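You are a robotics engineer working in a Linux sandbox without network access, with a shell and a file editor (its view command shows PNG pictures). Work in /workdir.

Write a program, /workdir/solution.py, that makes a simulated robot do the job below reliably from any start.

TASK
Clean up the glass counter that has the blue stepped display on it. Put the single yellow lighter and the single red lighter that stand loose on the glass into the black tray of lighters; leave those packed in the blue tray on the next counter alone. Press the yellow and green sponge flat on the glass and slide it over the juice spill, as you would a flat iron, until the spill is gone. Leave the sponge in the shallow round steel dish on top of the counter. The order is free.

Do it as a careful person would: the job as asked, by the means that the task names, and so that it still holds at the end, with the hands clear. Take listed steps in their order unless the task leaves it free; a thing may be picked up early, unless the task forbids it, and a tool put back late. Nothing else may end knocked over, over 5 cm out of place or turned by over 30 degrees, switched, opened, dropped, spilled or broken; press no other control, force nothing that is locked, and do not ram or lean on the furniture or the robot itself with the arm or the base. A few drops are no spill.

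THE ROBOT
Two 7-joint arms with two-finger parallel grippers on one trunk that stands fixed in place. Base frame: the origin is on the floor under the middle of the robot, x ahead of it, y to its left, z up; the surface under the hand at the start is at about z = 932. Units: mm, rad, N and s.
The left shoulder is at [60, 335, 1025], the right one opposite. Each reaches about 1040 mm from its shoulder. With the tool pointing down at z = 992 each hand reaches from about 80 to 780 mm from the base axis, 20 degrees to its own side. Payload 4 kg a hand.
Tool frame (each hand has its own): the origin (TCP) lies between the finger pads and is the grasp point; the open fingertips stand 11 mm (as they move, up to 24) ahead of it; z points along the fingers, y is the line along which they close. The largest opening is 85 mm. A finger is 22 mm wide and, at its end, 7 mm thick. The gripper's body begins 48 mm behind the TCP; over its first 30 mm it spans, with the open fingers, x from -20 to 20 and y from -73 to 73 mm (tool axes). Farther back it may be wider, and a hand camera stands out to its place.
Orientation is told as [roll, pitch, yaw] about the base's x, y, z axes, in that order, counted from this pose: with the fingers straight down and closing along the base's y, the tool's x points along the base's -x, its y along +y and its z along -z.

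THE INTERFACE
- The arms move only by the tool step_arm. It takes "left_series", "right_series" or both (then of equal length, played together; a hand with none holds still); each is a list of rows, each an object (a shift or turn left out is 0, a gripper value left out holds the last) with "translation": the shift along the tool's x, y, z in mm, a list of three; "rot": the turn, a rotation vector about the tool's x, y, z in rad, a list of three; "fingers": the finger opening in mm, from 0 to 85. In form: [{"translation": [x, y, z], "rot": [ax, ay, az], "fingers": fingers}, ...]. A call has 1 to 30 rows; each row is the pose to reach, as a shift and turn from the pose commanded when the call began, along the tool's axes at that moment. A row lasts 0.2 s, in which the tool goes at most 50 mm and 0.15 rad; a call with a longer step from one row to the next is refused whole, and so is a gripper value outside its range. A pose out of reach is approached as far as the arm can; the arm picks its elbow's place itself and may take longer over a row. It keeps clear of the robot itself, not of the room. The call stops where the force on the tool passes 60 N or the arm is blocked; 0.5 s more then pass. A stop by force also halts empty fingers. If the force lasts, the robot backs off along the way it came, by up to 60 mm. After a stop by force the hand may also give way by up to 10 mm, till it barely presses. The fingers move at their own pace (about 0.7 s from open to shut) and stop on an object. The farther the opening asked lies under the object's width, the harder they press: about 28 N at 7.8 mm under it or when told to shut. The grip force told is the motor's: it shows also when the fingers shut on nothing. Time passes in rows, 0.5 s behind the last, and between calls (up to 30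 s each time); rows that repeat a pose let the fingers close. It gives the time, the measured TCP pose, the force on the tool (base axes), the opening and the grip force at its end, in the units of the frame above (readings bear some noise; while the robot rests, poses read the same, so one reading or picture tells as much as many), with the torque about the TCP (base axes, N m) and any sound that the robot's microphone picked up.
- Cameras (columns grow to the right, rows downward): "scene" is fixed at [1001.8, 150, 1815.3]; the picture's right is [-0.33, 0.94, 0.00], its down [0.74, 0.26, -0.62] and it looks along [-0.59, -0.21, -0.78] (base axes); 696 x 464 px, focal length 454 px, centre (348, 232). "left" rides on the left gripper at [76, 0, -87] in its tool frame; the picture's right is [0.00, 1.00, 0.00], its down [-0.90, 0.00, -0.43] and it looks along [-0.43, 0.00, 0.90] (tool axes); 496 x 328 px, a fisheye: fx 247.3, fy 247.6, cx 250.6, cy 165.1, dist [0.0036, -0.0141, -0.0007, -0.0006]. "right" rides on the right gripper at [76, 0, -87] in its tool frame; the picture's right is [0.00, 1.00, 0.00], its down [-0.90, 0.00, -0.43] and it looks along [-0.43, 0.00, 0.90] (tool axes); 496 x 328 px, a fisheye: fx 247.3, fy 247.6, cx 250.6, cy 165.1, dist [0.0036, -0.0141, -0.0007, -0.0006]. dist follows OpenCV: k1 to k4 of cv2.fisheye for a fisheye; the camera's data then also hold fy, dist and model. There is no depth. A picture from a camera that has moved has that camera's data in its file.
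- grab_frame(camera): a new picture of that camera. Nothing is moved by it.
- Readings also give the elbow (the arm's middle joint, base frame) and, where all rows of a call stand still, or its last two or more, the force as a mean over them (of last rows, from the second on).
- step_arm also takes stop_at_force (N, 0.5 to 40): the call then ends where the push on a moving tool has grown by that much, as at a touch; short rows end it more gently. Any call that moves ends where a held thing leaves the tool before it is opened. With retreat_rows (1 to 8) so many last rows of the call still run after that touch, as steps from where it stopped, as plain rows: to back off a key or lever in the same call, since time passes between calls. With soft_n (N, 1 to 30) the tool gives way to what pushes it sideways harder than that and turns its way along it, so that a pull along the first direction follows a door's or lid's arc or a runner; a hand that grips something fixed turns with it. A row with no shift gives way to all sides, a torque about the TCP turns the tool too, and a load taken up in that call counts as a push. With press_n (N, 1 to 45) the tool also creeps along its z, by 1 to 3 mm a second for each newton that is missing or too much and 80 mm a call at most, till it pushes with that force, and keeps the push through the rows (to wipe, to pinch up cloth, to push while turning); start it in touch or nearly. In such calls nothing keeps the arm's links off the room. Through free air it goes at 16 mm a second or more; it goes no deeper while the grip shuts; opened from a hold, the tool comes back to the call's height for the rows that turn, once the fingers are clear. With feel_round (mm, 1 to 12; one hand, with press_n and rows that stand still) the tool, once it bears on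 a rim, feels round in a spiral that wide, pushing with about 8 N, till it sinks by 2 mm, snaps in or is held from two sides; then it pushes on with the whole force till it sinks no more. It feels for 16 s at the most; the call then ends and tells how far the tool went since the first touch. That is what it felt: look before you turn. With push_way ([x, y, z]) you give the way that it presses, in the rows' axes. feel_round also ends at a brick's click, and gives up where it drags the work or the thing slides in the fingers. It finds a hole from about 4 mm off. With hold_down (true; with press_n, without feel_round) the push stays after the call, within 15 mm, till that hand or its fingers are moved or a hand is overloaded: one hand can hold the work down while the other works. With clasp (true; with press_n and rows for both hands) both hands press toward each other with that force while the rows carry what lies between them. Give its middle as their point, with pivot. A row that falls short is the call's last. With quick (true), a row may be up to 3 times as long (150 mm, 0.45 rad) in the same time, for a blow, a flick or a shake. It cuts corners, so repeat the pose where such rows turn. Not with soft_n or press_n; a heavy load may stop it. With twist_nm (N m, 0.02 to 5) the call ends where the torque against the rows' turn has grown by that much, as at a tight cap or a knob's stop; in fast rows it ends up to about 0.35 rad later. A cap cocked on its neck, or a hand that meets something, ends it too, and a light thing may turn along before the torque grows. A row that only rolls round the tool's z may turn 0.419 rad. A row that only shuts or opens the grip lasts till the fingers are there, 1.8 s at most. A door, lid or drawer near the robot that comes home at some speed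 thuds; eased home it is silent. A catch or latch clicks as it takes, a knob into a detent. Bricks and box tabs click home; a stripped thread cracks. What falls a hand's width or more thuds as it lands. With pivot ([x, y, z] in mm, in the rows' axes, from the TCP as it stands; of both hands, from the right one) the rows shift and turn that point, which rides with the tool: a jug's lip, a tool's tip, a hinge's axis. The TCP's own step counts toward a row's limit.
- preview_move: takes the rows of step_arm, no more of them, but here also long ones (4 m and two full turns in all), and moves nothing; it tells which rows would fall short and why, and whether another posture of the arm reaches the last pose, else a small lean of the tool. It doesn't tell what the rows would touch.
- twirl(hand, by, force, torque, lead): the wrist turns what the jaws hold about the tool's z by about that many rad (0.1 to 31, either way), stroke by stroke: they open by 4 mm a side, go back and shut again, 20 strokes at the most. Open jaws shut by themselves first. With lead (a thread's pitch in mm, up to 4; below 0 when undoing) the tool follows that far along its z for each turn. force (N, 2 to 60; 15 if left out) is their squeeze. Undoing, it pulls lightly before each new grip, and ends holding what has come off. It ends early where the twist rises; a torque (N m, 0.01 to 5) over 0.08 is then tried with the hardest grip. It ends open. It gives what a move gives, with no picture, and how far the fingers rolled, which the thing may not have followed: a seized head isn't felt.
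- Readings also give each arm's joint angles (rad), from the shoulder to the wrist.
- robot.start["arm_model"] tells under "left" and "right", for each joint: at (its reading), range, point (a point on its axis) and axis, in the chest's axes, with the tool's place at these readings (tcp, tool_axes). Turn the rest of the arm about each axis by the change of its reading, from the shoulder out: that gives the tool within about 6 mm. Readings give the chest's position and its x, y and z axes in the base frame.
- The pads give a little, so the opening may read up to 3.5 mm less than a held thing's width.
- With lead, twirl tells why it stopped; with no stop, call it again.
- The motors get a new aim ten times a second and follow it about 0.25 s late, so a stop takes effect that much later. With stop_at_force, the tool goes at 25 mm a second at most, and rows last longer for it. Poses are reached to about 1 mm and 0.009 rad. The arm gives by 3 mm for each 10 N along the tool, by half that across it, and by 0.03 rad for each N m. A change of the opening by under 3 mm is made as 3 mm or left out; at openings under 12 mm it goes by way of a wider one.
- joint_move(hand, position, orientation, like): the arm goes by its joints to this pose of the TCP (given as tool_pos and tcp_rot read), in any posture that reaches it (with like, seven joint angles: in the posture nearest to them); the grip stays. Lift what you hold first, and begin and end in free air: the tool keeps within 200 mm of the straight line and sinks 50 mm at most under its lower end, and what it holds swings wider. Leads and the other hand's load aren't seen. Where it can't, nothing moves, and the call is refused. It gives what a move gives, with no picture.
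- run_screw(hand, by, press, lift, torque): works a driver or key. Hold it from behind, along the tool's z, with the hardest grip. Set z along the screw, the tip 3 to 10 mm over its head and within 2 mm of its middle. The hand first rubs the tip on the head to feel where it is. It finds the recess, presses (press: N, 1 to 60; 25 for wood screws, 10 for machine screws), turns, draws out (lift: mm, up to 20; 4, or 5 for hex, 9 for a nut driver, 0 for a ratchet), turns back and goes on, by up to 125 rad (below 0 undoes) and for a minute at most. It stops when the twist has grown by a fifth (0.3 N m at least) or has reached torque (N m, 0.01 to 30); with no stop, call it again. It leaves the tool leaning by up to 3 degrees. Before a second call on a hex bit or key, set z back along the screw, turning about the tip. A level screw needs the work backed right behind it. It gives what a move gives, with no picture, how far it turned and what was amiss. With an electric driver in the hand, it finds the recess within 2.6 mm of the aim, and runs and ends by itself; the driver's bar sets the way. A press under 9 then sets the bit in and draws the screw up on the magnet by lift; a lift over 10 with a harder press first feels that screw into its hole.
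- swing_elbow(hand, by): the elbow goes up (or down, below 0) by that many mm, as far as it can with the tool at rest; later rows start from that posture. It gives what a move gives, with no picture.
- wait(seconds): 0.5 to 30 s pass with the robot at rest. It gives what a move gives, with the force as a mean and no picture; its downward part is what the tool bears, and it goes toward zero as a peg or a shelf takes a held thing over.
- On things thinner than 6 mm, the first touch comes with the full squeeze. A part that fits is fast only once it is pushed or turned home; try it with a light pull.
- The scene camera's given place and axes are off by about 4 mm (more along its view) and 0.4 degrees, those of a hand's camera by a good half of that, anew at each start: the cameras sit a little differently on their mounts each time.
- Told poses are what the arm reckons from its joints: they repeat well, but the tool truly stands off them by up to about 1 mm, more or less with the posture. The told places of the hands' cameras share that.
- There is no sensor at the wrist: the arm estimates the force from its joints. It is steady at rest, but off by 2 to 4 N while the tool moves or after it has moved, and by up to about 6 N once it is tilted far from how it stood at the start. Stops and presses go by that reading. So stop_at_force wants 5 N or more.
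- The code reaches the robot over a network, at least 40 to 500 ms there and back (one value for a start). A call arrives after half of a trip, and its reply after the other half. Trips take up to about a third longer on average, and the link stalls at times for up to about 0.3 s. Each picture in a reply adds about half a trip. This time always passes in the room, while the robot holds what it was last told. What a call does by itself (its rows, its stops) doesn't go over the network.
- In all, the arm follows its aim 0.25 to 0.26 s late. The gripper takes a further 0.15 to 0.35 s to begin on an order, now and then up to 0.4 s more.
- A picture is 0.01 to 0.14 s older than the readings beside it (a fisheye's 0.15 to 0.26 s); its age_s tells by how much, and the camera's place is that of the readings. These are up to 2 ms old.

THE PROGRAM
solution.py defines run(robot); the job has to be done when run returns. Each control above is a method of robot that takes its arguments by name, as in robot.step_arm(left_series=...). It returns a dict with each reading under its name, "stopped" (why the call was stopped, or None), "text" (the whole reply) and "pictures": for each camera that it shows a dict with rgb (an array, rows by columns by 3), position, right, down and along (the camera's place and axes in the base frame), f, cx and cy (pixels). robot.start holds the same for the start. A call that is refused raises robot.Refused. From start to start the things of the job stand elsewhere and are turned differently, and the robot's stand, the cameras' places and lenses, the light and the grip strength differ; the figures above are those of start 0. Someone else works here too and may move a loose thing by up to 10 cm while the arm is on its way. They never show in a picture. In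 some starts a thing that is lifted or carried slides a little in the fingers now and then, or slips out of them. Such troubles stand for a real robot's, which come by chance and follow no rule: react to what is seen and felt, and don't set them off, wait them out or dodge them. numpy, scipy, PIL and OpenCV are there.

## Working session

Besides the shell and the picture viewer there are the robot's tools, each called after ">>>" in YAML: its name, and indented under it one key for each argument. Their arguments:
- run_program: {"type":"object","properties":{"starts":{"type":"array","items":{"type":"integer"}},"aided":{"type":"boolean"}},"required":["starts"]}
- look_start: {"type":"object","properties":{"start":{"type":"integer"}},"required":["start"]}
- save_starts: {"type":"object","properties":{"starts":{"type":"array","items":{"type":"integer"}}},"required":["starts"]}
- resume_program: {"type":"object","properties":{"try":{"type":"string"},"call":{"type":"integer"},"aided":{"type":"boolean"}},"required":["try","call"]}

Start 0 reads:
t: 0.0
left_tool_pos: [421.8, 183.6, 1120.3]
left_tcp_rot: [0.0, 0.0, 0.001]
left_contact_force: [0.0, 0.0, 0.0]
left_moment: [0.0, 0.0, 0.0]
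left_grip_width: 85.1
left_grasp_force: 0.2
left_joint angles: [0.065, 0.206, -0.405, 1.407, 0.082, 1.546, 2.674]
left_elbow: [144.1, 330.0, 1437.1]
right_tool_pos: [344.9, -150.4, 1197.3]
right_tcp_rot: [0.0, 0.0, 0.0]
right_contact_force: [0.0, 0.0, 0.0]
right_moment: [0.0, 0.0, 0.0]
right_grip_width: 85.1
right_grasp_force: 0.1
right_joint angles: [0.548, 0.068, -0.012, 1.302, 0.0, 1.77, 2.581]
right_elbow: [87.2, -320.0, 1445.0]
chest position: [-0.0, -0.2, 1024.9]
chest axes: [[1.0, 0.0, 0.0], [0.0, 1.0, 0.0], [0.0, 0.0, 1.0]]
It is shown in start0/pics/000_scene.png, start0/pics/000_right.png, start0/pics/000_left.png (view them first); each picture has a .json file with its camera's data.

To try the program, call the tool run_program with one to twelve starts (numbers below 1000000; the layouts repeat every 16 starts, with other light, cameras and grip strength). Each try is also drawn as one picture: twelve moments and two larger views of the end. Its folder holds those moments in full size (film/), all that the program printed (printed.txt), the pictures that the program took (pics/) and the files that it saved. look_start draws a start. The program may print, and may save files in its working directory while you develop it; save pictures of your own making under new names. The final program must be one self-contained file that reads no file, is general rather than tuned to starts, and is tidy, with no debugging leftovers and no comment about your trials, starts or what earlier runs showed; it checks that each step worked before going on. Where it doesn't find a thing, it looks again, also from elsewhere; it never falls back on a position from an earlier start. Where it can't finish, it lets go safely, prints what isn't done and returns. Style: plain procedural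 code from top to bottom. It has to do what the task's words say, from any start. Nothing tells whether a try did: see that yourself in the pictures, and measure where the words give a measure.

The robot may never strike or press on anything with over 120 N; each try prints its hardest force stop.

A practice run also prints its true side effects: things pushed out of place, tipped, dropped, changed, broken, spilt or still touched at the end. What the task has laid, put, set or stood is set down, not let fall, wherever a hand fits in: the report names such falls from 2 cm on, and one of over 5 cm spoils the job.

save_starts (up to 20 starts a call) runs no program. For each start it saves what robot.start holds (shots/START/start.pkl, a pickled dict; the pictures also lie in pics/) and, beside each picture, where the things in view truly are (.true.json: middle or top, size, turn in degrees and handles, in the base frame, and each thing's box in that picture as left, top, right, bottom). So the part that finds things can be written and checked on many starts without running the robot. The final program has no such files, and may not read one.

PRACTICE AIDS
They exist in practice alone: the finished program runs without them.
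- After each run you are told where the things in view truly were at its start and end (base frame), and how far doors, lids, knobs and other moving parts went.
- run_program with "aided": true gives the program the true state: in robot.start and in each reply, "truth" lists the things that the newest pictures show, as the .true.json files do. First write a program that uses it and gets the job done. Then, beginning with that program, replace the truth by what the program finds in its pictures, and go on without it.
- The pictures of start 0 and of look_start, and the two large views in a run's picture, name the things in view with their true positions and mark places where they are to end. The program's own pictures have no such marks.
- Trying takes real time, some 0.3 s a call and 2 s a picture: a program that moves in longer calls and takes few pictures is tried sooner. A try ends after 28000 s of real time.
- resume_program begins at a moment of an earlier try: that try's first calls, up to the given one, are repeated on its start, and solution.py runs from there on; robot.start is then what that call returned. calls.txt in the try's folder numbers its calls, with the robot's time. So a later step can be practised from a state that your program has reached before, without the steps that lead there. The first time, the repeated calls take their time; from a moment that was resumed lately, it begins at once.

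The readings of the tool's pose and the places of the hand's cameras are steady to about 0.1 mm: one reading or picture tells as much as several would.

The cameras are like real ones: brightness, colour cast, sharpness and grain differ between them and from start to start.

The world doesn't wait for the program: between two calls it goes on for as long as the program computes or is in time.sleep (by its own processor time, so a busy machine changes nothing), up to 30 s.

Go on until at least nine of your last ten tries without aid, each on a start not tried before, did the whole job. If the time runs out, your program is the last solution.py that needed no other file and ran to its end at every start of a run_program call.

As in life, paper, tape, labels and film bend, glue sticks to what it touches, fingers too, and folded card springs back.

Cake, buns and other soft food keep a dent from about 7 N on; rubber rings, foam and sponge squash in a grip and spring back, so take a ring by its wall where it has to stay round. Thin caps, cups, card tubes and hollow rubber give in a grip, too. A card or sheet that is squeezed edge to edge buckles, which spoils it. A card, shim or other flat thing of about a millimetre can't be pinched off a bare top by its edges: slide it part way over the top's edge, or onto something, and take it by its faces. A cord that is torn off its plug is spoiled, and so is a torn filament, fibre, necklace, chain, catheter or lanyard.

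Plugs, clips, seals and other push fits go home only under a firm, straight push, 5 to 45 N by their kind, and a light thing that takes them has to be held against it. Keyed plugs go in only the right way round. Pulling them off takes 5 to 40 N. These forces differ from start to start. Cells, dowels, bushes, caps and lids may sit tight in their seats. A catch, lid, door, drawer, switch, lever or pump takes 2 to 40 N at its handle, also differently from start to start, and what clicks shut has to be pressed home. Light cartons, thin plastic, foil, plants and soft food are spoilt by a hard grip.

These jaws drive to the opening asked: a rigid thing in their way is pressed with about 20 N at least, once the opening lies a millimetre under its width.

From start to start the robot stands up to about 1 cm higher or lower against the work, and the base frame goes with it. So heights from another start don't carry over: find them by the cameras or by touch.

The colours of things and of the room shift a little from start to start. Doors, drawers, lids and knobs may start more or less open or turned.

```bash
cd /workdir; ls -laR . | head -50; cat start0/pics/*.json; nproc; free -g; python3 -V
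```

```text
.:
total 16
drwxr-xr-x  4 agent agent 4096 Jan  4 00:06 .
drwxr-xr-x 22 root  root  4096 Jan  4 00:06 ..
drwxr-xr-x  2 agent agent 4096 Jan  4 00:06 pics
drwxr-xr-x  3 agent agent 4096 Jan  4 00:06 start0

./pics:
total 8
drwxr-xr-x 2 agent agent 4096 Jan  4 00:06 .
drwxr-xr-x 4 agent agent 4096 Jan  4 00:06 ..

./start0:
total 12
drwxr-xr-x 3 agent agent 4096 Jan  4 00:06 .
drwxr-xr-x 4 agent agent 4096 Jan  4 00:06 ..
drwxr-xr-x 2 agent agent 4096 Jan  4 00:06 pics

./start0/pics:
total 1144
drwxr-xr-x 2 agent agent   4096 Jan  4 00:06 .
drwxr-xr-x 3 agent agent   4096 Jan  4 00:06 ..
-rw-r--r-- 1 agent agent    272 Jan  1  1970 000_left.json
-rw-r--r-- 1 agent agent 276017 Jan  1  1970 000_left.png
-rw-r--r-- 1 agent agent    273 Jan  1  1970 000_right.json
-rw-r--r-- 1 agent agent 280340 Jan  1  1970 000_right.png
-rw-r--r-- 1 agent agent    195 Jan  1  1970 000_scene.json
-rw-r--r-- 1 agent agent 586810 Jan  1  1970 000_scene.png
{"position": [347.2, 183.9, 1205.5], "right": [-0.0038, 1.0, -0.0002], "down": [0.9026, 0.0036, 0.4306], "along": [0.4306, 0.0014, -0.9026], "f": 247.3, "cx": 250.6, "cy": 165.1, "fy": 247.6, "dist": [0.0036, -0.0141, -0.0007, -0.0006], "model": "fisheye", "age_s": 0.198}{"position": [270.5, -151.5, 1284.8], "right": [-0.0011, 1.0, -0.0004], "down": [0.9025, 0.0012, 0.4305], "along": [0.4305, 0.0002, -0.9025], "f": 247.3, "cx": 250.6, "cy": 165.1, "fy": 247.6, "dist": [0.0036, -0.0141, -0.0007, -0.0006], "model": "fisheye", "age_s": 0.216}{"position": [1001.8, 150.0, 1815.3], "right": [-0.3336, 0.9427, 0.0], "down": [0.737, 0.2608, -0.6236], "along": [-0.5878, -0.208, -0.7818], "f": 453.6, "cx": 348.0, "cy": 232.0, "age_s": 0.047}2
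               total        used        free      shared  buff/cache   available
Mem:               3           0           3           0           0           3
Swap:              0           0           0
Python 3.13.15
```

View /workdir/start0/pics/000_scene.png

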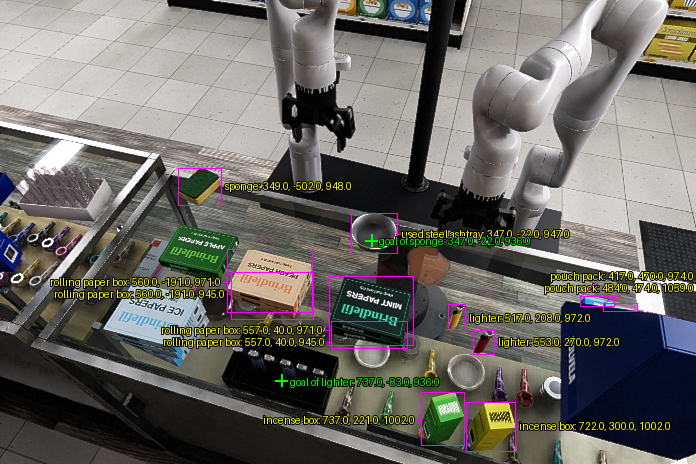

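View /workdir/start0/pics/000_right.png

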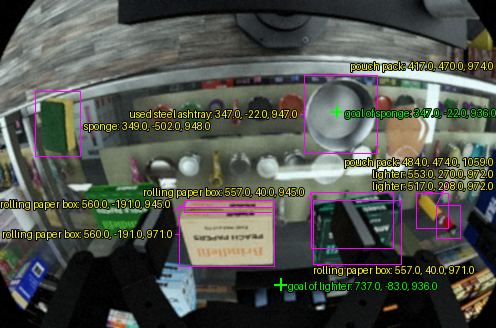

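View /workdir/start0/pics/000_left.png

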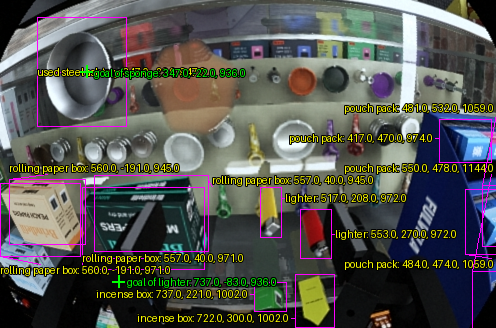

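>>> save_starts:
  starts: [0,1,2,3,4,5,6,7,8,9,10,11,12,13,14,15]

```text
shots/0: start.pkl, pics/000_scene.true.json, pics/000_right.true.json, pics/000_left.true.json
shots/1: start.pkl, pics/000_scene.true.json, pics/000_right.true.json, pics/000_left.true.json
shots/2: start.pkl, pics/000_scene.true.json, pics/000_right.true.json, pics/000_left.true.json
shots/3: start.pkl, pics/000_scene.true.json, pics/000_right.true.json, pics/000_left.true.json
shots/4: start.pkl, pics/000_scene.true.json, pics/000_right.true.json, pics/000_left.true.json
shots/5: start.pkl, pics/000_scene.true.json, pics/000_right.true.json, pics/000_left.true.json
shots/6: start.pkl, pics/000_scene.true.json, pics/000_right.true.json, pics/000_left.true.json
shots/7: start.pkl, pics/000_scene.true.json, pics/000_right.true.json, pics/000_left.true.json
shots/8: start.pkl, pics/000_scene.true.json, pics/000_right.true.json, pics/000_left.true.json
shots/9: start.pkl, pics/000_scene.true.json, pics/000_right.true.json, pics/000_left.true.json
shots/10: start.pkl, pics/000_scene.true.json, pics/000_right.true.json, pics/000_left.true.json
shots/11: start.pkl, pics/000_scene.true.json, pics/000_right.true.json, pics/000_left.true.json
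shots/12: start.pkl, pics/000_scene.true.json, pics/000_right.true.json, pics/000_left.true.json
shots/13: start.pkl, pics/000_scene.true.json, pics/000_right.true.json, pics/000_left.true.json
shots/14: start.pkl, pics/000_scene.true.json, pics/000_right.true.json, pics/000_left.true.json
shots/15: start.pkl, pics/000_scene.true.json, pics/000_right.true.json, pics/000_left.true.json
```

```bash
cd /workdir; ls -R shots | head -30; cat shots/0/pics/*scene*.true.json
```

```text
shots:
0
1
10
11
12
13
14
15
2
3
4
5
6
7
8
9

shots/0:
pics
start.pkl

shots/0/pics:
000_left.json
000_left.png
000_left.true.json
000_right.json
000_right.png
000_right.true.json
000_scene.json
{"time_s": 0.0, "things": [{"name": "lighter", "centre": [517.0, 208.0, 972.0], "size": [24.0, 12.0, 79.0], "yaw": -37.0, "tilt": 0, "foot_top_z": [932.0, 1011.0], "box": [448, 304, 465, 329]}, {"name": "black lighter tray", "top": [737.0, -83.0, 936.0], "size": [190.0, 90.0], "yaw": 94.0}, {"name": "lighter", "centre": [553.0, 270.0, 972.0], "size": [24.0, 12.0, 79.0], "yaw": -57.0, "tilt": 0, "foot_top_z": [932.0, 1011.0], "box": [473, 330, 494, 354]}, {"name": "sponge", "centre": [349.0, -502.0, 948.0], "corners": [[311.0, -464.0, 935.0], [300.0, -523.0, 935.0], [387.0, -541.0, 949.0], [399.0, -482.0, 935.0]], "top_z": 964.0, "box": [178, 168, 221, 205]}, {"name": "used ashtray", "top": [347.0, -22.0, 936.0], "size": [66.0, 66.0], "yaw": -179.0}, {"name": "rolling paper box", "centre": [557.0, 40.0, 971.0], "size": [150.0, 110.0, 26.0], "yaw": -87.0, "tilt": 0, "foot_top_z": [958.0, 984.0], "box": [329, 276, 413, 345]}, {"name": "rolling paper box", "centre": [557.0, 40.0, 945.0], "size": [150.0, 110.0, 26.0], "yaw": -82.0, "tilt": 0, "foot_top_z": [932.0, 958.0], "box": [331, 321, 407, 348]}, {"name":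 "used steel ashtray", "centre": [347.0, -22.0, 947.0], "size": [110.0, 105.0, 29.0], "yaw": -179.0, "tilt": 0, "foot_top_z": [932.0, 961.0], "box": [351, 213, 397, 253]}, {"name": "pouch pack", "centre": [484.0, 474.0, 1059.0], "size": [55.0, 30.0, 72.0], "yaw": -87.0, "tilt": 0, "foot_top_z": [1023.0, 1095.0], "box": [603, 303, 637, 311]}, {"name": "rolling paper box", "centre": [560.0, -191.0, 971.0], "size": [150.0, 110.0, 26.0], "yaw": -87.0, "tilt": 0, "foot_top_z": [958.0, 984.0], "box": [227, 249, 312, 312]}, {"name": "pouch pack", "centre": [417.0, 470.0, 974.0], "size": [55.0, 30.0, 72.0], "yaw": -87.0, "tilt": 0, "foot_top_z": [938.0, 1010.0], "box": [580, 296, 614, 306]}, {"name": "pouch pack", "centre": [550.0, 478.0, 1144.0], "size": [55.0, 30.0, 72.0], "yaw": -87.0, "tilt": 0, "foot_top_z": [1108.0, 1180.0]}, {"name": "rolling paper box", "centre": [560.0, -191.0, 945.0], "size": [150.0, 110.0, 26.0], "yaw": -90.0, "tilt": 0, "foot_top_z": [932.0, 958.0], "box": [231, 272, 313, 319]}, {"name": "incense box", "centre": [737.0, 221.0, 1002.0], "size": [40.0, 40.0, 140.0], "yaw": -57.0, "tilt": 0, "foot_top_z": [932.0, 1072.0], "box": [421, 392, 464, 445]}, {"name": "incense box", "centre": [722.0, 300.0, 1002.0], "size": [40.0, 40.0, 140.0], "yaw": -67.0, "tilt": 0, "foot_top_z": [932.0, 1072.0], "box": [466, 402, 515, 451]}, {"name": "pouch pack", "centre": [481.0, 532.0, 1059.0], "size": [55.0, 30.0, 72.0], "yaw": -86.0, "tilt": 0, "foot_top_z": [1023.0, 1095.0]}]}
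```

```bash
cd /workdir; mkdir -p dev; cat > dev/montage.py <<'E'
import pickle,numpy as np,cv2,json
ims=[]
for s in range(16):
    d=pickle.load(open(f'shots/{s}/start.pkl','rb'))
    if s==0:
        for k,v in d.items():
            if k!='pictures': print(k,v)
        print({k:(v if k!='rgb' else v.shape) for k,v in d['pictures']['left'].items()})
    im=cv2.cvtColor(np.array(d['pictures']['scene']['rgb']),cv2.COLOR_RGB2BGR)
    cv2.putText(im,str(s),(10,30),0,1,(0,0,255),2)
    ims.append(im)
    p=d['pictures']['scene']
    print(s,p['position'],p['along'],p['f'],d['left_tool_pos'],d['right_tool_pos'])
for k in range(4):
    a=ims[4*k:4*k+4]
    cv2.imwrite(f'dev/m{k}.png',np.vstack([np.hstack(a[:2]),np.hstack(a[2:])]))
E
python3 dev/montage.py
python3 - <<'E'
import json
for s in range(16):
    seen=set()
    print('---',s)
    for c in ['scene','left','right']:
        for t in json.load(open(f'/workdir/shots/{s}/pics/000_{c}.true.json'))['things']:
            t.pop('box',None)
            k=json.dumps(t)
            if k in seen: continue
            seen.add(k)
            if t['name'] in('lighter','black lighter tray','sponge','used steel ashtray') or t['name'] not in ('pouch pack','incense box','rolling paper box','used ashtray'): print(*[v for k,v in t.items() if k not in('size','tilt')])
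E
```

```text
stopped None
text t: 0.0
left_tool_pos: [421.8, 183.6, 1120.3]
left_tcp_rot: [0.0, 0.0, 0.001]
left_contact_force: [0.0, 0.0, 0.0]
left_moment: [0.0, 0.0, 0.0]
left_grip_width: 85.1
left_grasp_force: 0.2
left_joint angles: [0.065, 0.206, -0.405, 1.407, 0.082, 1.546, 2.674]
left_elbow: [144.1, 330.0, 1437.1]
right_tool_pos: [344.9, -150.4, 1197.3]
right_tcp_rot: [0.0, 0.0, 0.0]
right_contact_force: [0.0, 0.0, 0.0]
right_moment: [0.0, 0.0, 0.0]
right_grip_width: 85.1
right_grasp_force: 0.1
right_joint angles: [0.548, 0.068, -0.012, 1.302, 0.0, 1.77, 2.581]
right_elbow: [87.2, -320.0, 1445.0]
chest position: [-0.0, -0.2, 1024.9]
chest axes: [[1.0, 0.0, 0.0], [0.0, 1.0, 0.0], [0.0, 0.0, 1.0]]
t 0.0
left_tool_pos [421.8, 183.6, 1120.3]
left_tcp_rot [0.0, 0.0, 0.001]
left_contact_force [0.0, 0.0, 0.0]
left_moment [0.0, 0.0, 0.0]
left_grip_width 85.1
left_grasp_force 0.2
left_joint angles [0.065, 0.206, -0.405, 1.407, 0.082, 1.546, 2.674]
left_elbow [144.1, 330.0, 1437.1]
right_tool_pos [344.9, -150.4, 1197.3]
right_tcp_rot [0.0, 0.0, 0.0]
right_contact_force [0.0, 0.0, 0.0]
right_moment [0.0, 0.0, 0.0]
right_grip_width 85.1
right_grasp_force 0.1
right_joint angles [0.548, 0.068, -0.012, 1.302, 0.0, 1.77, 2.581]
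right_elbow [87.2, -320.0, 1445.0]
chest position [-0.0, -0.2, 1024.9]
chest axes [[1.0, 0.0, 0.0], [0.0, 1.0, 0.0], [0.0, 0.0, 1.0]]
arm_model {'left': {'at': [0.0651, 0.2063, -0.40561, 1.40604, 0.08116, 1.54584, 2.67419], 'range': [[-3.05433, 3.05433], [-2.19911, 2.19911], [-3.05433, 3.05433], [0.03491, 2.53073], [-3.05433, 3.05433], [-2.04204, 2.04204], [-3.05433, 3.05433]], 'point': [[60.0, 330.0, -128.4], [60.4, 335.4, 0.0], [103.7, 338.9, 205.9], [143.9, 330.4, 412.4], [327.3, 231.3, 407.7], [421.9, 183.7, 405.0], [421.8, 183.6, 237.5]], 'axis': [[0.0, 0.0, -1.0], [0.0651, 0.9979, 0.0], [0.2043, -0.0133, 0.9788], [0.4452, 0.8918, -0.0808], [0.8935, -0.4483, -0.025], [0.4484, 0.8938, 0.0003], [0.0, 0.0003, -1.0]], 'slides': [False, False, False, False, False, False, False], 'tcp': [421.8, 183.6, 95.5], 'tool_axes': [[-1.0, -0.0024, 0.0], [-0.0024, 1.0, 0.0003], [0.0, 0.0003, -1.0]]}, 'right': {'at': [0.54734, 0.06842, -0.01222, 1.30236, 0.00087, 1.77064, 2.58204], 'range': [[-3.05433, 3.05433], [-2.19911, 2.19911], [-3.05433, 3.05433], [0.03491, 2.53073], [-3.05433, 3.05433], [-2.04204, 2.04204], [-3.05433, 3.05433]], 'point': [[60.0, -330.0, -128.4], [62.8, -334.6, 0.0], [78.4, -332.5, 209.9], [87.3, -319.7, 419.8], [257.1, -205.8, 461.2], [345.0, -150.6, 482.2], [344.9, -150.4, 314.8]], 'axis': [[0.0, 0.0, 1.0], [-0.5205, 0.8539, 0.0], [-0.0584, -0.0356, -0.9977], [-0.5309, 0.8475, 0.0008], [-0.8307, -0.5202, -0.1986], [-0.5307, 0.8475, 0.0], [-0.0001, -0.0001, 1.0]], 'slides': [False, False, False, False, False, False, False], 'tcp': [344.9, -150.4, 172.7], 'tool_axes': [[-1.0, 0.0001, -0.0001], [0.0001, 1.0, 0.0001], [0.0001, 0.0001, -1.0]]}}
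{'position': array([ 347.2,  183.9, 1205.5]), 'right': array([-3.8e-03,  1.0e+00, -2.0e-04]), 'down': array([0.9026, 0.0036, 0.4306]), 'along': array([ 0.4306,  0.0014, -0.9026]), 'f': 247.3, 'cx': 250.6, 'cy': 165.1, 'fy': 247.6, 'dist': array([ 0.0036, -0.0141, -0.0007, -0.0006]), 'model': 'fisheye', 'age_s': 0.198, 'rgb': (328, 496, 3)}
0 [1001.8  150.  1815.3] [-0.5878 -0.208  -0.7818] 453.6 [421.8, 183.6, 1120.3] [344.9, -150.4, 1197.3]
1 [ 926.5 -601.1 1765.4] [-0.5183  0.4379 -0.7346] 625.4 [437.8, 138.8, 1122.9] [407.7, -212.7, 1174.0]
2 [ 977.5 -483.1 1766.6] [-0.5735  0.5288 -0.6257] 596.1 [262.7, 612.8, 1210.9] [373.7, -43.0, 1177.6]
3 [1067.8 -242.6 1847.1] [-0.5655  0.1426 -0.8123] 511.9 [440.0, 134.4, 1128.3] [328.9, -183.2, 1218.2]
4 [ 898.9 -460.4 1783.7] [-0.485   0.4096 -0.7727] 632.5 [420.9, 185.7, 1126.5] [412.6, -203.2, 1164.4]
5 [ 639.1 -726.1 1531.3] [-0.3277  0.7755 -0.5396] 591.9 [340.8, 159.8, 1177.3] [347.0, -145.3, 1171.4]
6 [1081.6  317.4 1596.1] [-0.7163 -0.2858 -0.6366] 510.7 [404.6, 218.0, 1154.3] [361.7, -103.2, 1153.2]
7 [ 723.5  632.5 1731.2] [-0.2571 -0.6393 -0.7247] 504.9 [397.4, 231.3, 1164.0] [355.1, -124.1, 1210.4]
8 [ 998.8 -635.4 1643.8] [-0.5929  0.5568 -0.5818] 611.3 [325.0, 190.0, 1203.3] [434.4, -150.8, 1127.1]
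9 [1057.9  328.4 1528.2] [-0.7133 -0.3964 -0.578 ] 522.6 [358.2, 114.5, 1187.6] [400.7, -224.9, 1122.3]
10 [ 850.1 -685.3 1537.4] [-0.485   0.7101 -0.5104] 586.1 [330.5, 179.5, 1222.2] [369.8, -64.8, 1149.2]
11 [1248.6  -77.8 1767.7] [-0.7186  0.0906 -0.6895] 551.8 [332.7, 549.1, 1165.1] [420.1, -186.0, 1128.1]
12 [ 737.  -567.  1716.6] [-0.3534  0.6345 -0.6874] 511.0 [307.5, 577.3, 1189.4] [350.1, -137.9, 1175.7]
13 [ 996.4 -415.9 1956.9] [-0.5127  0.2497 -0.8215] 532.6 [327.9, 551.7, 1132.2] [415.4, -197.1, 1132.3]
14 [1118.7 -435.2 1794. ] [-0.6173  0.3135 -0.7215] 608.5 [323.1, 560.7, 1125.3] [351.4, -135.4, 1162.3]
15 [ 840.3 -671.4 1555. ] [-0.5051  0.6611 -0.5548] 637.4 [424.4, 176.5, 1128.9] [408.9, -211.7, 1129.1]
--- 0
lighter [517.0, 208.0, 972.0] -37.0 [932.0, 1011.0]
black lighter tray [737.0, -83.0, 936.0] 94.0
lighter [553.0, 270.0, 972.0] -57.0 [932.0, 1011.0]
sponge [349.0, -502.0, 948.0] [[311.0, -464.0, 935.0], [300.0, -523.0, 935.0], [387.0, -541.0, 949.0], [399.0, -482.0, 935.0]] 964.0
used steel ashtray [347.0, -22.0, 947.0] -179.0 [932.0, 961.0]
--- 1
lighter [534.0, 185.0, 974.0] -40.0 [935.0, 1014.0]
black lighter tray [756.0, -111.0, 939.0] 66.0
lighter [574.0, 245.0, 974.0] -60.0 [935.0, 1014.0]
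sponge [341.0, -457.0, 951.0] [[330.0, -404.0, 952.0], [296.0, -487.0, 964.0], [352.0, -509.0, 952.0], [385.0, -426.0, 938.0]] 967.0
used steel ashtray [361.0, -287.0, 950.0] -94.0 [935.0, 964.0]
--- 2
lighter [564.0, 274.0, 981.0] -35.0 [942.0, 1021.0]
black lighter tray [790.0, 190.0, 946.0] -172.0
lighter [598.0, 337.0, 981.0] -55.0 [942.0, 1021.0]
sponge [400.0, -250.0, 958.0] [[361.0, -212.0, 971.0], [350.0, -271.0, 945.0], [438.0, -287.0, 945.0], [449.0, -228.0, 959.0]] 974.0
used steel ashtray [401.0, -49.0, 956.0] 67.0 [942.0, 971.0]
--- 3
lighter [573.0, 174.0, 980.0] -45.0 [940.0, 1019.0]
black lighter tray [785.0, -122.0, 945.0] -110.0
lighter [618.0, 230.0, 980.0] -65.0 [940.0, 1019.0]
sponge [326.0, -444.0, 957.0] [[326.0, -390.0, 944.0], [276.0, -424.0, 958.0], [326.0, -498.0, 970.0], [376.0, -465.0, 944.0]] 972.0
used steel ashtray [380.0, -214.0, 955.0] -23.0 [940.0, 970.0]
--- 4
lighter [549.0, 163.0, 978.0] -42.0 [938.0, 1017.0]
black lighter tray [739.0, -73.0, 943.0] 77.0
lighter [591.0, 221.0, 978.0] -62.0 [938.0, 1017.0]
sponge [307.0, -329.0, 955.0] [[296.0, -276.0, 942.0], [262.0, -359.0, 955.0], [317.0, -382.0, 942.0], [352.0, -299.0, 942.0]] 970.0
used steel ashtray [342.0, -179.0, 953.0] -173.0 [938.0, 967.0]
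--- 5
lighter [496.0, 202.0, 972.0] -38.0 [933.0, 1012.0]
lighter [534.0, 263.0, 972.0] -58.0 [933.0, 1012.0]
sponge [307.0, -236.0, 949.0] [[310.0, -182.0, 936.0], [259.0, -213.0, 950.0], [304.0, -290.0, 962.0], [356.0, -259.0, 950.0]] 965.0
used steel ashtray [314.0, -101.0, 948.0] 95.0 [933.0, 962.0]
lighter [695.0, -167.0, 976.0] 89.0 [937.0, 1016.0]
lighter [695.0, -135.0, 976.0] 89.0 [937.0, 1016.0]
lighter [694.0, -198.0, 976.0] 89.0 [937.0, 1016.0]
--- 6
lighter [477.0, 223.0, 971.0] -36.0 [932.0, 1011.0]
black lighter tray [706.0, -17.0, 936.0] 87.0
lighter [512.0, 286.0, 971.0] -56.0 [932.0, 1011.0]
sponge [308.0, -256.0, 948.0] [[326.0, -205.0, 935.0], [254.0, -258.0, 935.0], [290.0, -306.0, 949.0], [362.0, -253.0, 961.0]] 964.0
used steel ashtray [304.0, -41.0, 947.0] 177.0 [932.0, 961.0]
--- 7
lighter [540.0, 278.0, 976.0] -36.0 [936.0, 1015.0]
black lighter tray [742.0, -90.0, 941.0] 100.0
lighter [576.0, 341.0, 976.0] -56.0 [936.0, 1015.0]
sponge [350.0, -218.0, 953.0] [[308.0, -183.0, 965.0], [302.0, -243.0, 965.0], [392.0, -252.0, 940.0], [398.0, -192.0, 954.0]] 968.0
used steel ashtray [352.0, -94.0, 951.0] 88.0 [936.0, 965.0]
--- 8
lighter [567.0, 204.0, 978.0] -40.0 [939.0, 1018.0]
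black lighter tray [769.0, 47.0, 943.0] 69.0
lighter [607.0, 264.0, 978.0] -60.0 [939.0, 1018.0]
sponge [369.0, -365.0, 955.0] [[365.0, -312.0, 968.0], [318.0, -348.0, 956.0], [373.0, -419.0, 942.0], [420.0, -382.0, 956.0]] 970.0
used steel ashtray [383.0, -80.0, 953.0] -86.0 [939.0, 968.0]
lighter [742.0, -27.0, 982.0] 69.0 [943.0, 1022.0]
lighter [753.0, 2.0, 982.0] 69.0 [943.0, 1022.0]
lighter [764.0, 32.0, 982.0] 69.0 [943.0, 1022.0]
--- 9
lighter [533.0, 129.0, 974.0] -43.0 [934.0, 1013.0]
black lighter tray [699.0, -85.0, 938.0] 93.0
lighter [576.0, 187.0, 974.0] -63.0 [934.0, 1013.0]
sponge [358.0, -282.0, 950.0] [[371.0, -230.0, 937.0], [305.0, -290.0, 937.0], [345.0, -335.0, 937.0], [411.0, -275.0, 951.0]] 966.0
used steel ashtray [368.0, -138.0, 949.0] -47.0 [934.0, 963.0]
lighter [703.0, -164.0, 978.0] 93.0 [938.0, 1017.0]
lighter [701.0, -132.0, 978.0] 93.0 [938.0, 1017.0]
lighter [700.0, -100.0, 978.0] 93.0 [938.0, 1017.0]
lighter [698.0, -69.0, 978.0] 93.0 [938.0, 1017.0]
--- 10
lighter [528.0, 281.0, 976.0] -33.0 [937.0, 1016.0]
black lighter tray [754.0, 39.0, 941.0] -69.0
lighter [561.0, 346.0, 976.0] -53.0 [937.0, 1016.0]
sponge [378.0, -252.0, 953.0] [[392.0, -200.0, 954.0], [325.0, -260.0, 966.0], [364.0, -304.0, 940.0], [431.0, -245.0, 940.0]] 969.0
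used steel ashtray [368.0, -13.0, 951.0] 53.0 [937.0, 966.0]
lighter [737.0, 83.0, 980.0] -69.0 [941.0, 1020.0]
lighter [749.0, 54.0, 980.0] -69.0 [941.0, 1020.0]
lighter [726.0, 113.0, 980.0] -69.0 [941.0, 1020.0]
lighter [760.0, 24.0, 980.0] -69.0 [941.0, 1020.0]
--- 11
lighter [523.0, 194.0, 980.0] -46.0 [940.0, 1019.0]
black lighter tray [695.0, -203.0, 944.0] -145.0
lighter [569.0, 250.0, 980.0] -66.0 [940.0, 1019.0]
sponge [272.0, -414.0, 956.0] [[303.0, -370.0, 957.0], [243.0, -369.0, 943.0], [241.0, -458.0, 943.0], [300.0, -460.0, 943.0]] 972.0
used steel ashtray [294.0, -172.0, 955.0] -137.0 [940.0, 969.0]
lighter [631.0, -249.0, 984.0] -145.0 [944.0, 1023.0]
--- 12
lighter [562.0, 150.0, 976.0] -46.0 [937.0, 1016.0]
black lighter tray [768.0, -50.0, 941.0] 75.0
lighter [609.0, 205.0, 976.0] -66.0 [937.0, 1016.0]
sponge [410.0, -214.0, 953.0] [[457.0, -188.0, 940.0], [368.0, -180.0, 954.0], [363.0, -239.0, 940.0], [452.0, -248.0, 940.0]] 968.0
used steel ashtray [398.0, -76.0, 951.0] -38.0 [937.0, 966.0]
--- 13
lighter [569.0, 176.0, 983.0] -40.0 [944.0, 1023.0]
black lighter tray [782.0, -110.0, 948.0] 43.0
lighter [608.0, 236.0, 983.0] -60.0 [944.0, 1023.0]
sponge [401.0, -501.0, 960.0] [[414.0, -449.0, 961.0], [348.0, -508.0, 973.0], [387.0, -553.0, 947.0], [454.0, -493.0, 947.0]] 976.0
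used steel ashtray [441.0, -131.0, 958.0] -19.0 [944.0, 973.0]
--- 14
lighter [603.0, 167.0, 978.0] -45.0 [938.0, 1017.0]
black lighter tray [801.0, -35.0, 942.0] -118.0
lighter [648.0, 223.0, 978.0] -65.0 [938.0, 1017.0]
sponge [401.0, -424.0, 954.0] [[394.0, -370.0, 941.0], [355.0, -451.0, 967.0], [409.0, -477.0, 941.0], [448.0, -397.0, 941.0]] 970.0
used steel ashtray [377.0, -151.0, 953.0] -117.0 [938.0, 967.0]
--- 15
lighter [536.0, 136.0, 980.0] -47.0 [941.0, 1020.0]
black lighter tray [690.0, -41.0, 945.0] 79.0
lighter [583.0, 191.0, 980.0] -67.0 [941.0, 1020.0]
sponge [339.0, -278.0, 957.0] [[342.0, -224.0, 944.0], [288.0, -296.0, 944.0], [337.0, -332.0, 944.0], [390.0, -260.0, 958.0]] 972.0
used steel ashtray [367.0, -99.0, 955.0] 106.0 [941.0, 970.0]
lighter [675.0, -119.0, 984.0] 79.0 [945.0, 1024.0]
lighter [681.0, -88.0, 984.0] 79.0 [945.0, 1024.0]
```

View /workdir/dev/m0.png

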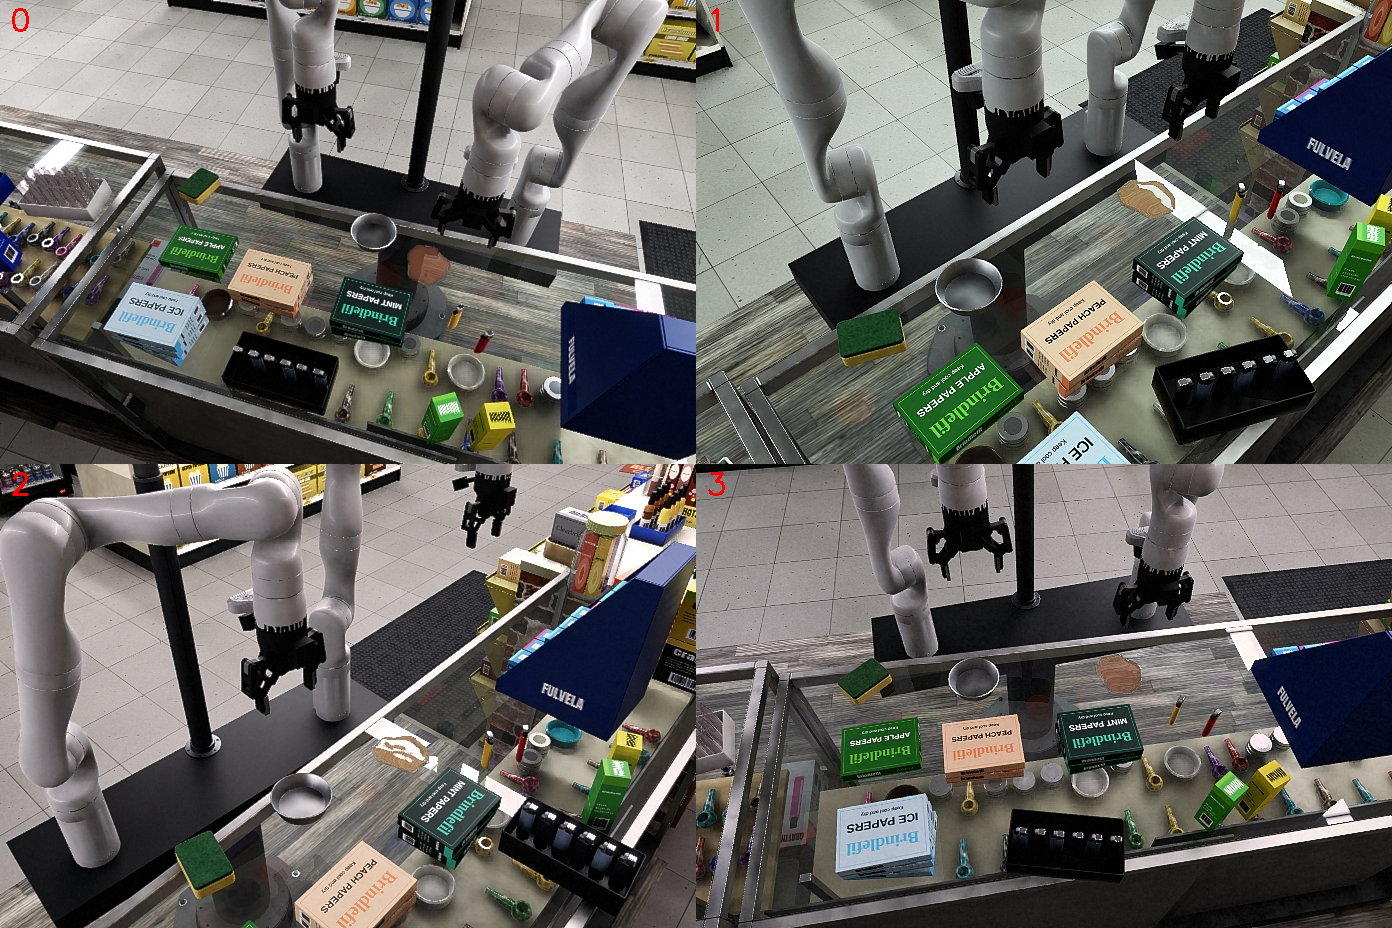

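View /workdir/dev/m1.png

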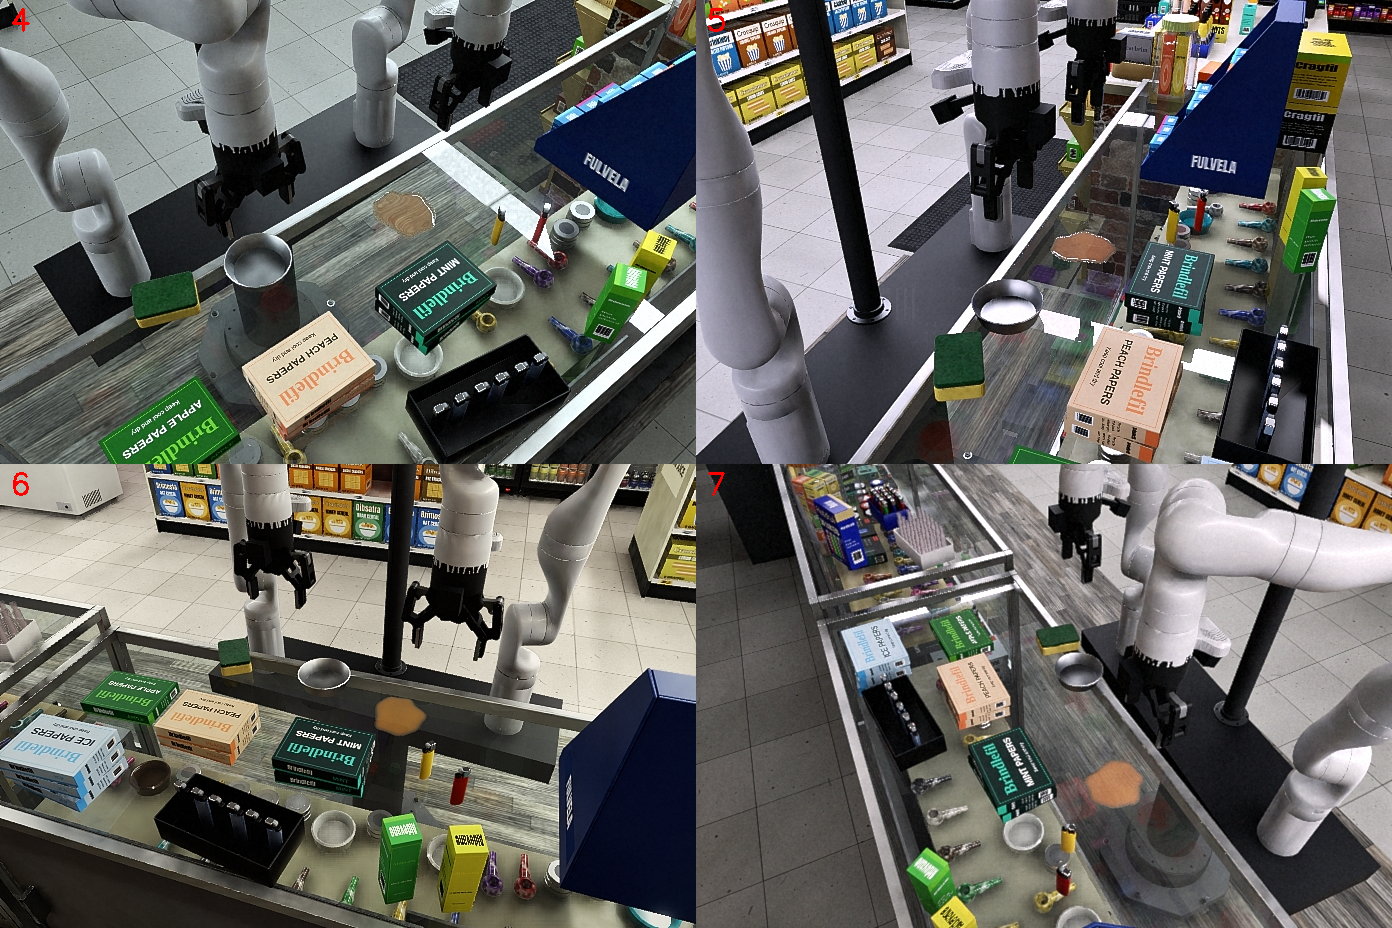

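View /workdir/dev/m2.png

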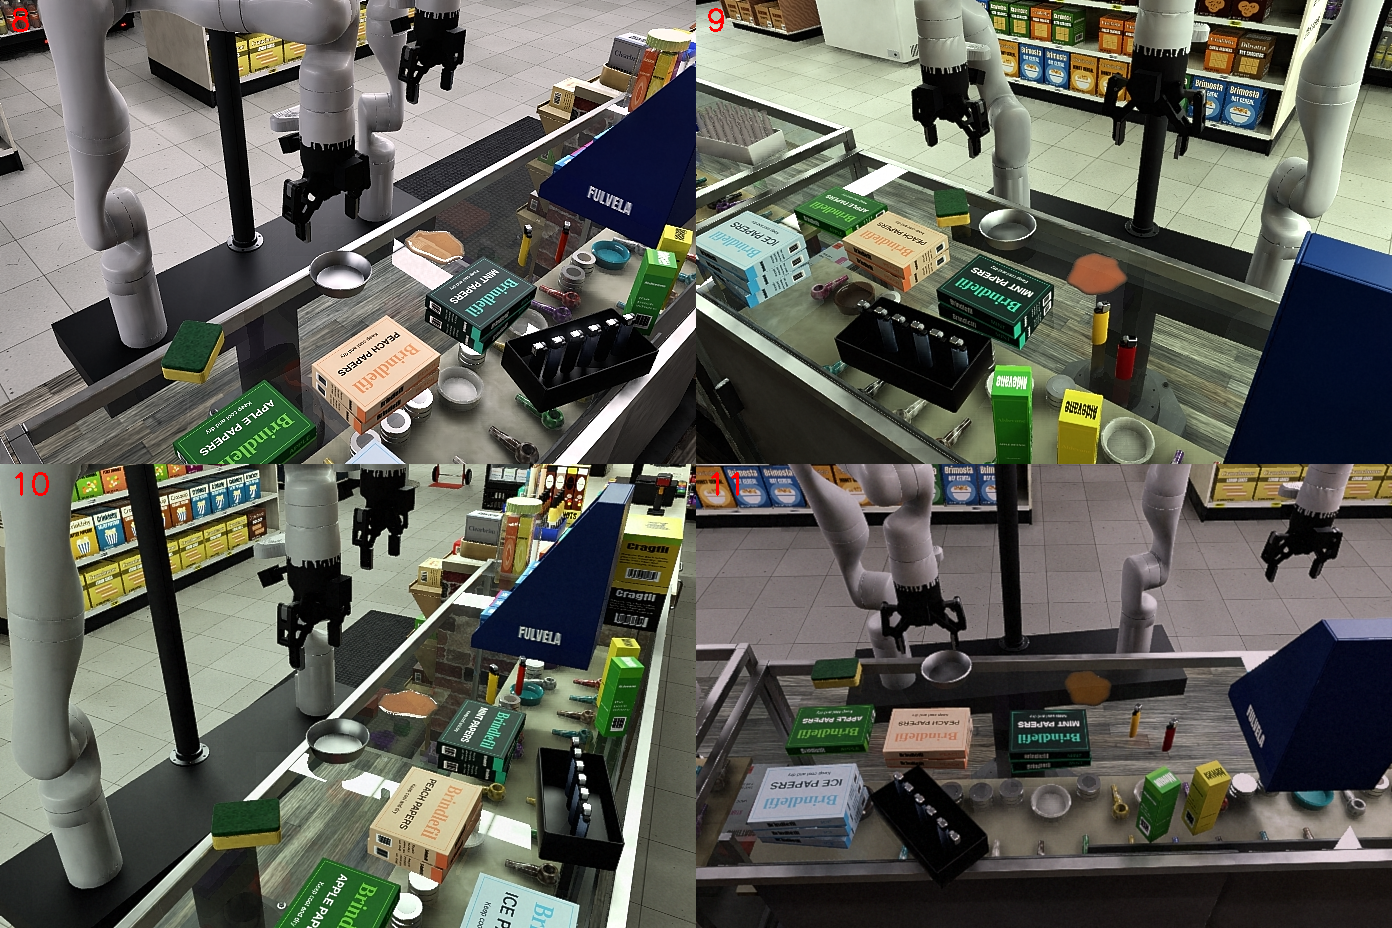

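View /workdir/dev/m3.png

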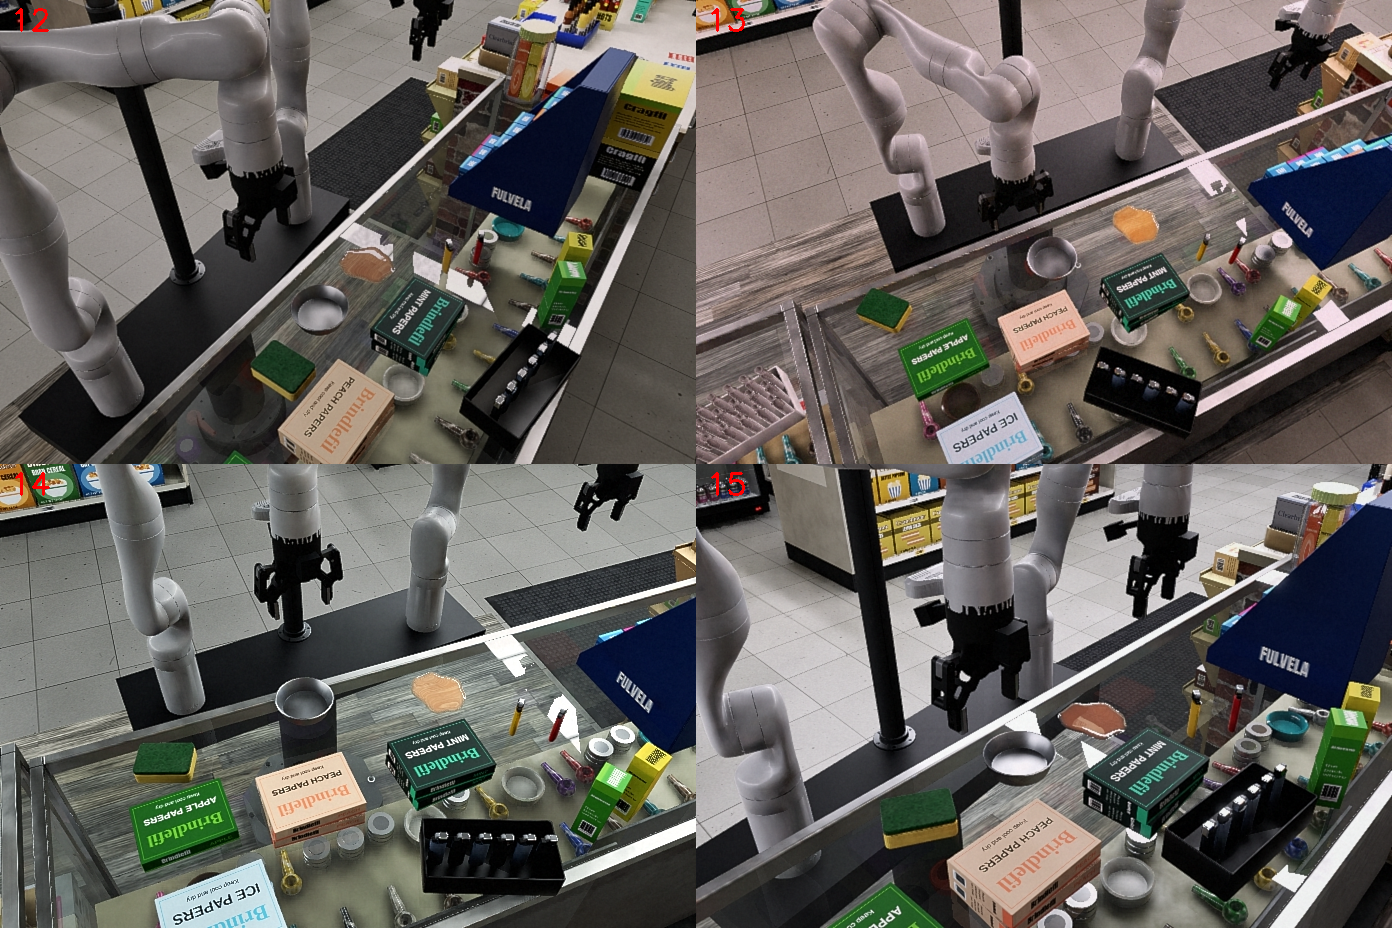

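```bash
cd /workdir; python3 - <<'E'
import json,numpy as np,collections
sizes=collections.defaultdict(set)
for s in range(16):
    th={}
    for c in ['scene','left','right']:
        for t in json.load(open(f'/workdir/shots/{s}/pics/000_{c}.true.json'))['things']:
            t.pop('box',None); th[json.dumps(t)]=t
    th=list(th.values())
    for t in th:
        if 'size' in t: sizes[t['name']].add(tuple(t['size']))
    L=[t for t in th if t['name']=='lighter'][:2]
    a=np.array(L[0]['centre'][:2]);b=np.array(L[1]['centre'][:2]); ang=np.arctan2(*(b-a)[::-1])-np.arctan2(60,40)
    R=np.array([[np.cos(ang),np.sin(ang)],[-np.sin(ang),np.cos(ang)]])
    print(s,round(np.degrees(ang)),[(t['name'][:5],tuple(int(v) for v in R@(np.array(t.get('centre',t.get('top'))[:2])-a))) for t in th if t['name'] in('incense box','black lighter tray','sponge','used ashtray')])
print(dict(sizes))
E
cat > dev/lib0.py <<'E'
import numpy as np, cv2, pickle
from scipy.spatial.transform import Rotation as Rot
DOWN=np.diag([-1.,1.,-1.])
S={}
def note(r):
    S['r']=r
    if 'truth' in r and r['truth']: S['truth']=r['truth']
    return r
def pose(h):
    r=S['r']
    return np.array(r[h+'_tool_pos'],float), Rot.from_euler('xyz',r[h+'_tcp_rot']).as_matrix()@DOWN
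def lean(az,tilt):
    a=np.array([np.cos(az),np.sin(az),0]);u=np.array([0,0,1.])
    z=a*np.sin(tilt)-u*np.cos(tilt); x=a*np.cos(tilt)+u*np.sin(tilt)
    return np.column_stack([x,np.cross(z,x),z])
def rows_to(h,p,R,fingers=None,step=40,turn=0.13,hold=0):
    p0,R0=pose(h)
    if p is None:p=p0
    if R is None:R=R0
    d=R0.T@(np.array(p)-p0); w=Rot.from_matrix(R0.T@R).as_rotvec()
    n=int(max(1,np.ceil(np.linalg.norm(d)/step),np.ceil(np.linalg.norm(w)/turn)))
    rows=[{'translation':(d*k/n).tolist(),'rot':(w*k/n).tolist()} for k in list(range(1,n+1))+[n]*hold]
    if fingers is not None:
        for r in rows:r['fingers']=fingers
    return rows
def move(robot,h,p=None,R=None,fingers=None,step=40,turn=0.13,hold=0,**kw):
    if p is None:p=pose(h)[0]
    if R is None:R=pose(h)[1]
    for k in range(5):
        rows=rows_to(h,p,R,fingers,step,turn,hold)
        r=note(robot.step_arm(**{h+'_series':rows[:30]},**kw))
        if len(rows)<=30 or r['stopped']:break
    q,Q=pose(h)
    print(h,'t',r['t'],'->',np.round(p,1),'err',np.round(q-p,1),round(Rot.from_matrix(Q.T@R).magnitude(),3),'F',r[h+'_contact_force'],'w',r[h+'_grip_width'],r[h+'_grasp_force'],'q',r[h+'_joint angles'],r['stopped'],list(r['pictures']))
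    return r
def snap(robot,c):
    r=robot.grab_frame(camera=c)
    if r.get('truth'): S['truth']=r['truth']
    return r
E
cat dev/lib0.py > solution.py; cat >> solution.py <<'E'
def run(robot):
    note(robot.start)
    print(robot.start['truth'])
    rad=np.radians
    r=move(robot,'left',[400,250,1250],lean(rad(-90),0)); print(r['text']); print(r.keys())
    move(robot,'right',[350,-350,1200],lean(rad(90),0))
    move(robot,'right',[350,-350,1150],lean(0,rad(25)))
    r=snap(robot,'right'); print(r['text']); print(r.keys())
    move(robot,'left',[450,200,1150],lean(0,rad(25)))
    snap(robot,'left'); snap(robot,'scene')
    move(robot,'left',[517,208,1060],lean(rad(-37),rad(40)))
    snap(robot,'left'); snap(robot,'scene')
    move(robot,'left',[600,100,1130],lean(rad(-10),rad(40)))
    snap(robot,'left')
    print(robot.preview_move(left_series=rows_to('left',[850,-160,1080],lean(rad(-10),rad(40))))['text'])
    move(robot,'left',[710,-60,1070],lean(rad(-10),rad(40)))
    snap(robot,'left'); snap(robot,'scene')
    move(robot,'left',[450,250,1200],lean(rad(0),rad(25)))
    move(robot,'right',[340,-22,1050],lean(rad(20),rad(15)))
    snap(robot,'right')
    move(robot,'right',[340,-500,1050],lean(rad(0),rad(0)))
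    snap(robot,'right')
E
```

```text
0 4 [('black', (201, -304)), ('spong', (-211, -698)), ('used ', (-183, -219)), ('incen', (220, 0)), ('incen', (210, 79))]
1 0 [('black', (222, -296)), ('spong', (-193, -642)), ('used ', (-173, -472)), ('incen', (220, 0)), ('incen', (210, 80))]
2 5 [('black', (217, -104)), ('spong', (-212, -506)), ('used ', (-192, -306))]
3 -5 [('black', (237, -276)), ('spong', (-191, -637)), ('used ', (-157, -403)), ('incen', (219, 1)), ('incen', (209, 80))]
4 -2 [('black', (198, -228)), ('spong', (-222, -501)), ('used ', (-193, -349))]
5 2 [('spong', (-202, -431)), ('used ', (-191, -297))]
6 5 [('black', (208, -257)), ('spong', (-207, -463)), ('used ', (-193, -249)), ('incen', (219, 0)), ('incen', (210, 79))]
7 4 [('black', (176, -381)), ('spong', (-223, -481)), ('used ', (-213, -358)), ('incen', (219, 0))]
8 0 [('black', (202, -157)), ('spong', (-198, -569)), ('used ', (-184, -284))]
9 -3 [('black', (176, -205)), ('spong', (-154, -419)), ('used ', (-151, -274))]
10 7 [('black', (195, -266)), ('spong', (-211, -511)), ('used ', (-193, -273))]
11 -6 [('black', (210, -377)), ('spong', (-189, -629)), ('used ', (-191, -386))]
12 -7 [('black', (228, -174)), ('spong', (-107, -379)), ('used ', (-135, -243))]
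13 1 [('black', (209, -288)), ('spong', (-175, -675)), ('used ', (-131, -305))]
14 -5 [('black', (215, -183)), ('spong', (-148, -606)), ('used ', (-196, -336))]
15 -7 [('black', (173, -157)), ('spong', (-146, -434)), ('used ', (-139, -253))]
{'lighter': {(24.0, 12.0, 79.0)}, 'black lighter tray': {(190.0, 90.0)}, 'used ashtray': {(66.0, 66.0)}, 'rolling paper box': {(150.0, 110.0, 26.0)}, 'used steel ashtray': {(110.0, 105.0, 29.0)}, 'pouch pack': {(55.0, 30.0, 72.0)}, 'incense box': {(40.0, 40.0, 140.0)}}
```

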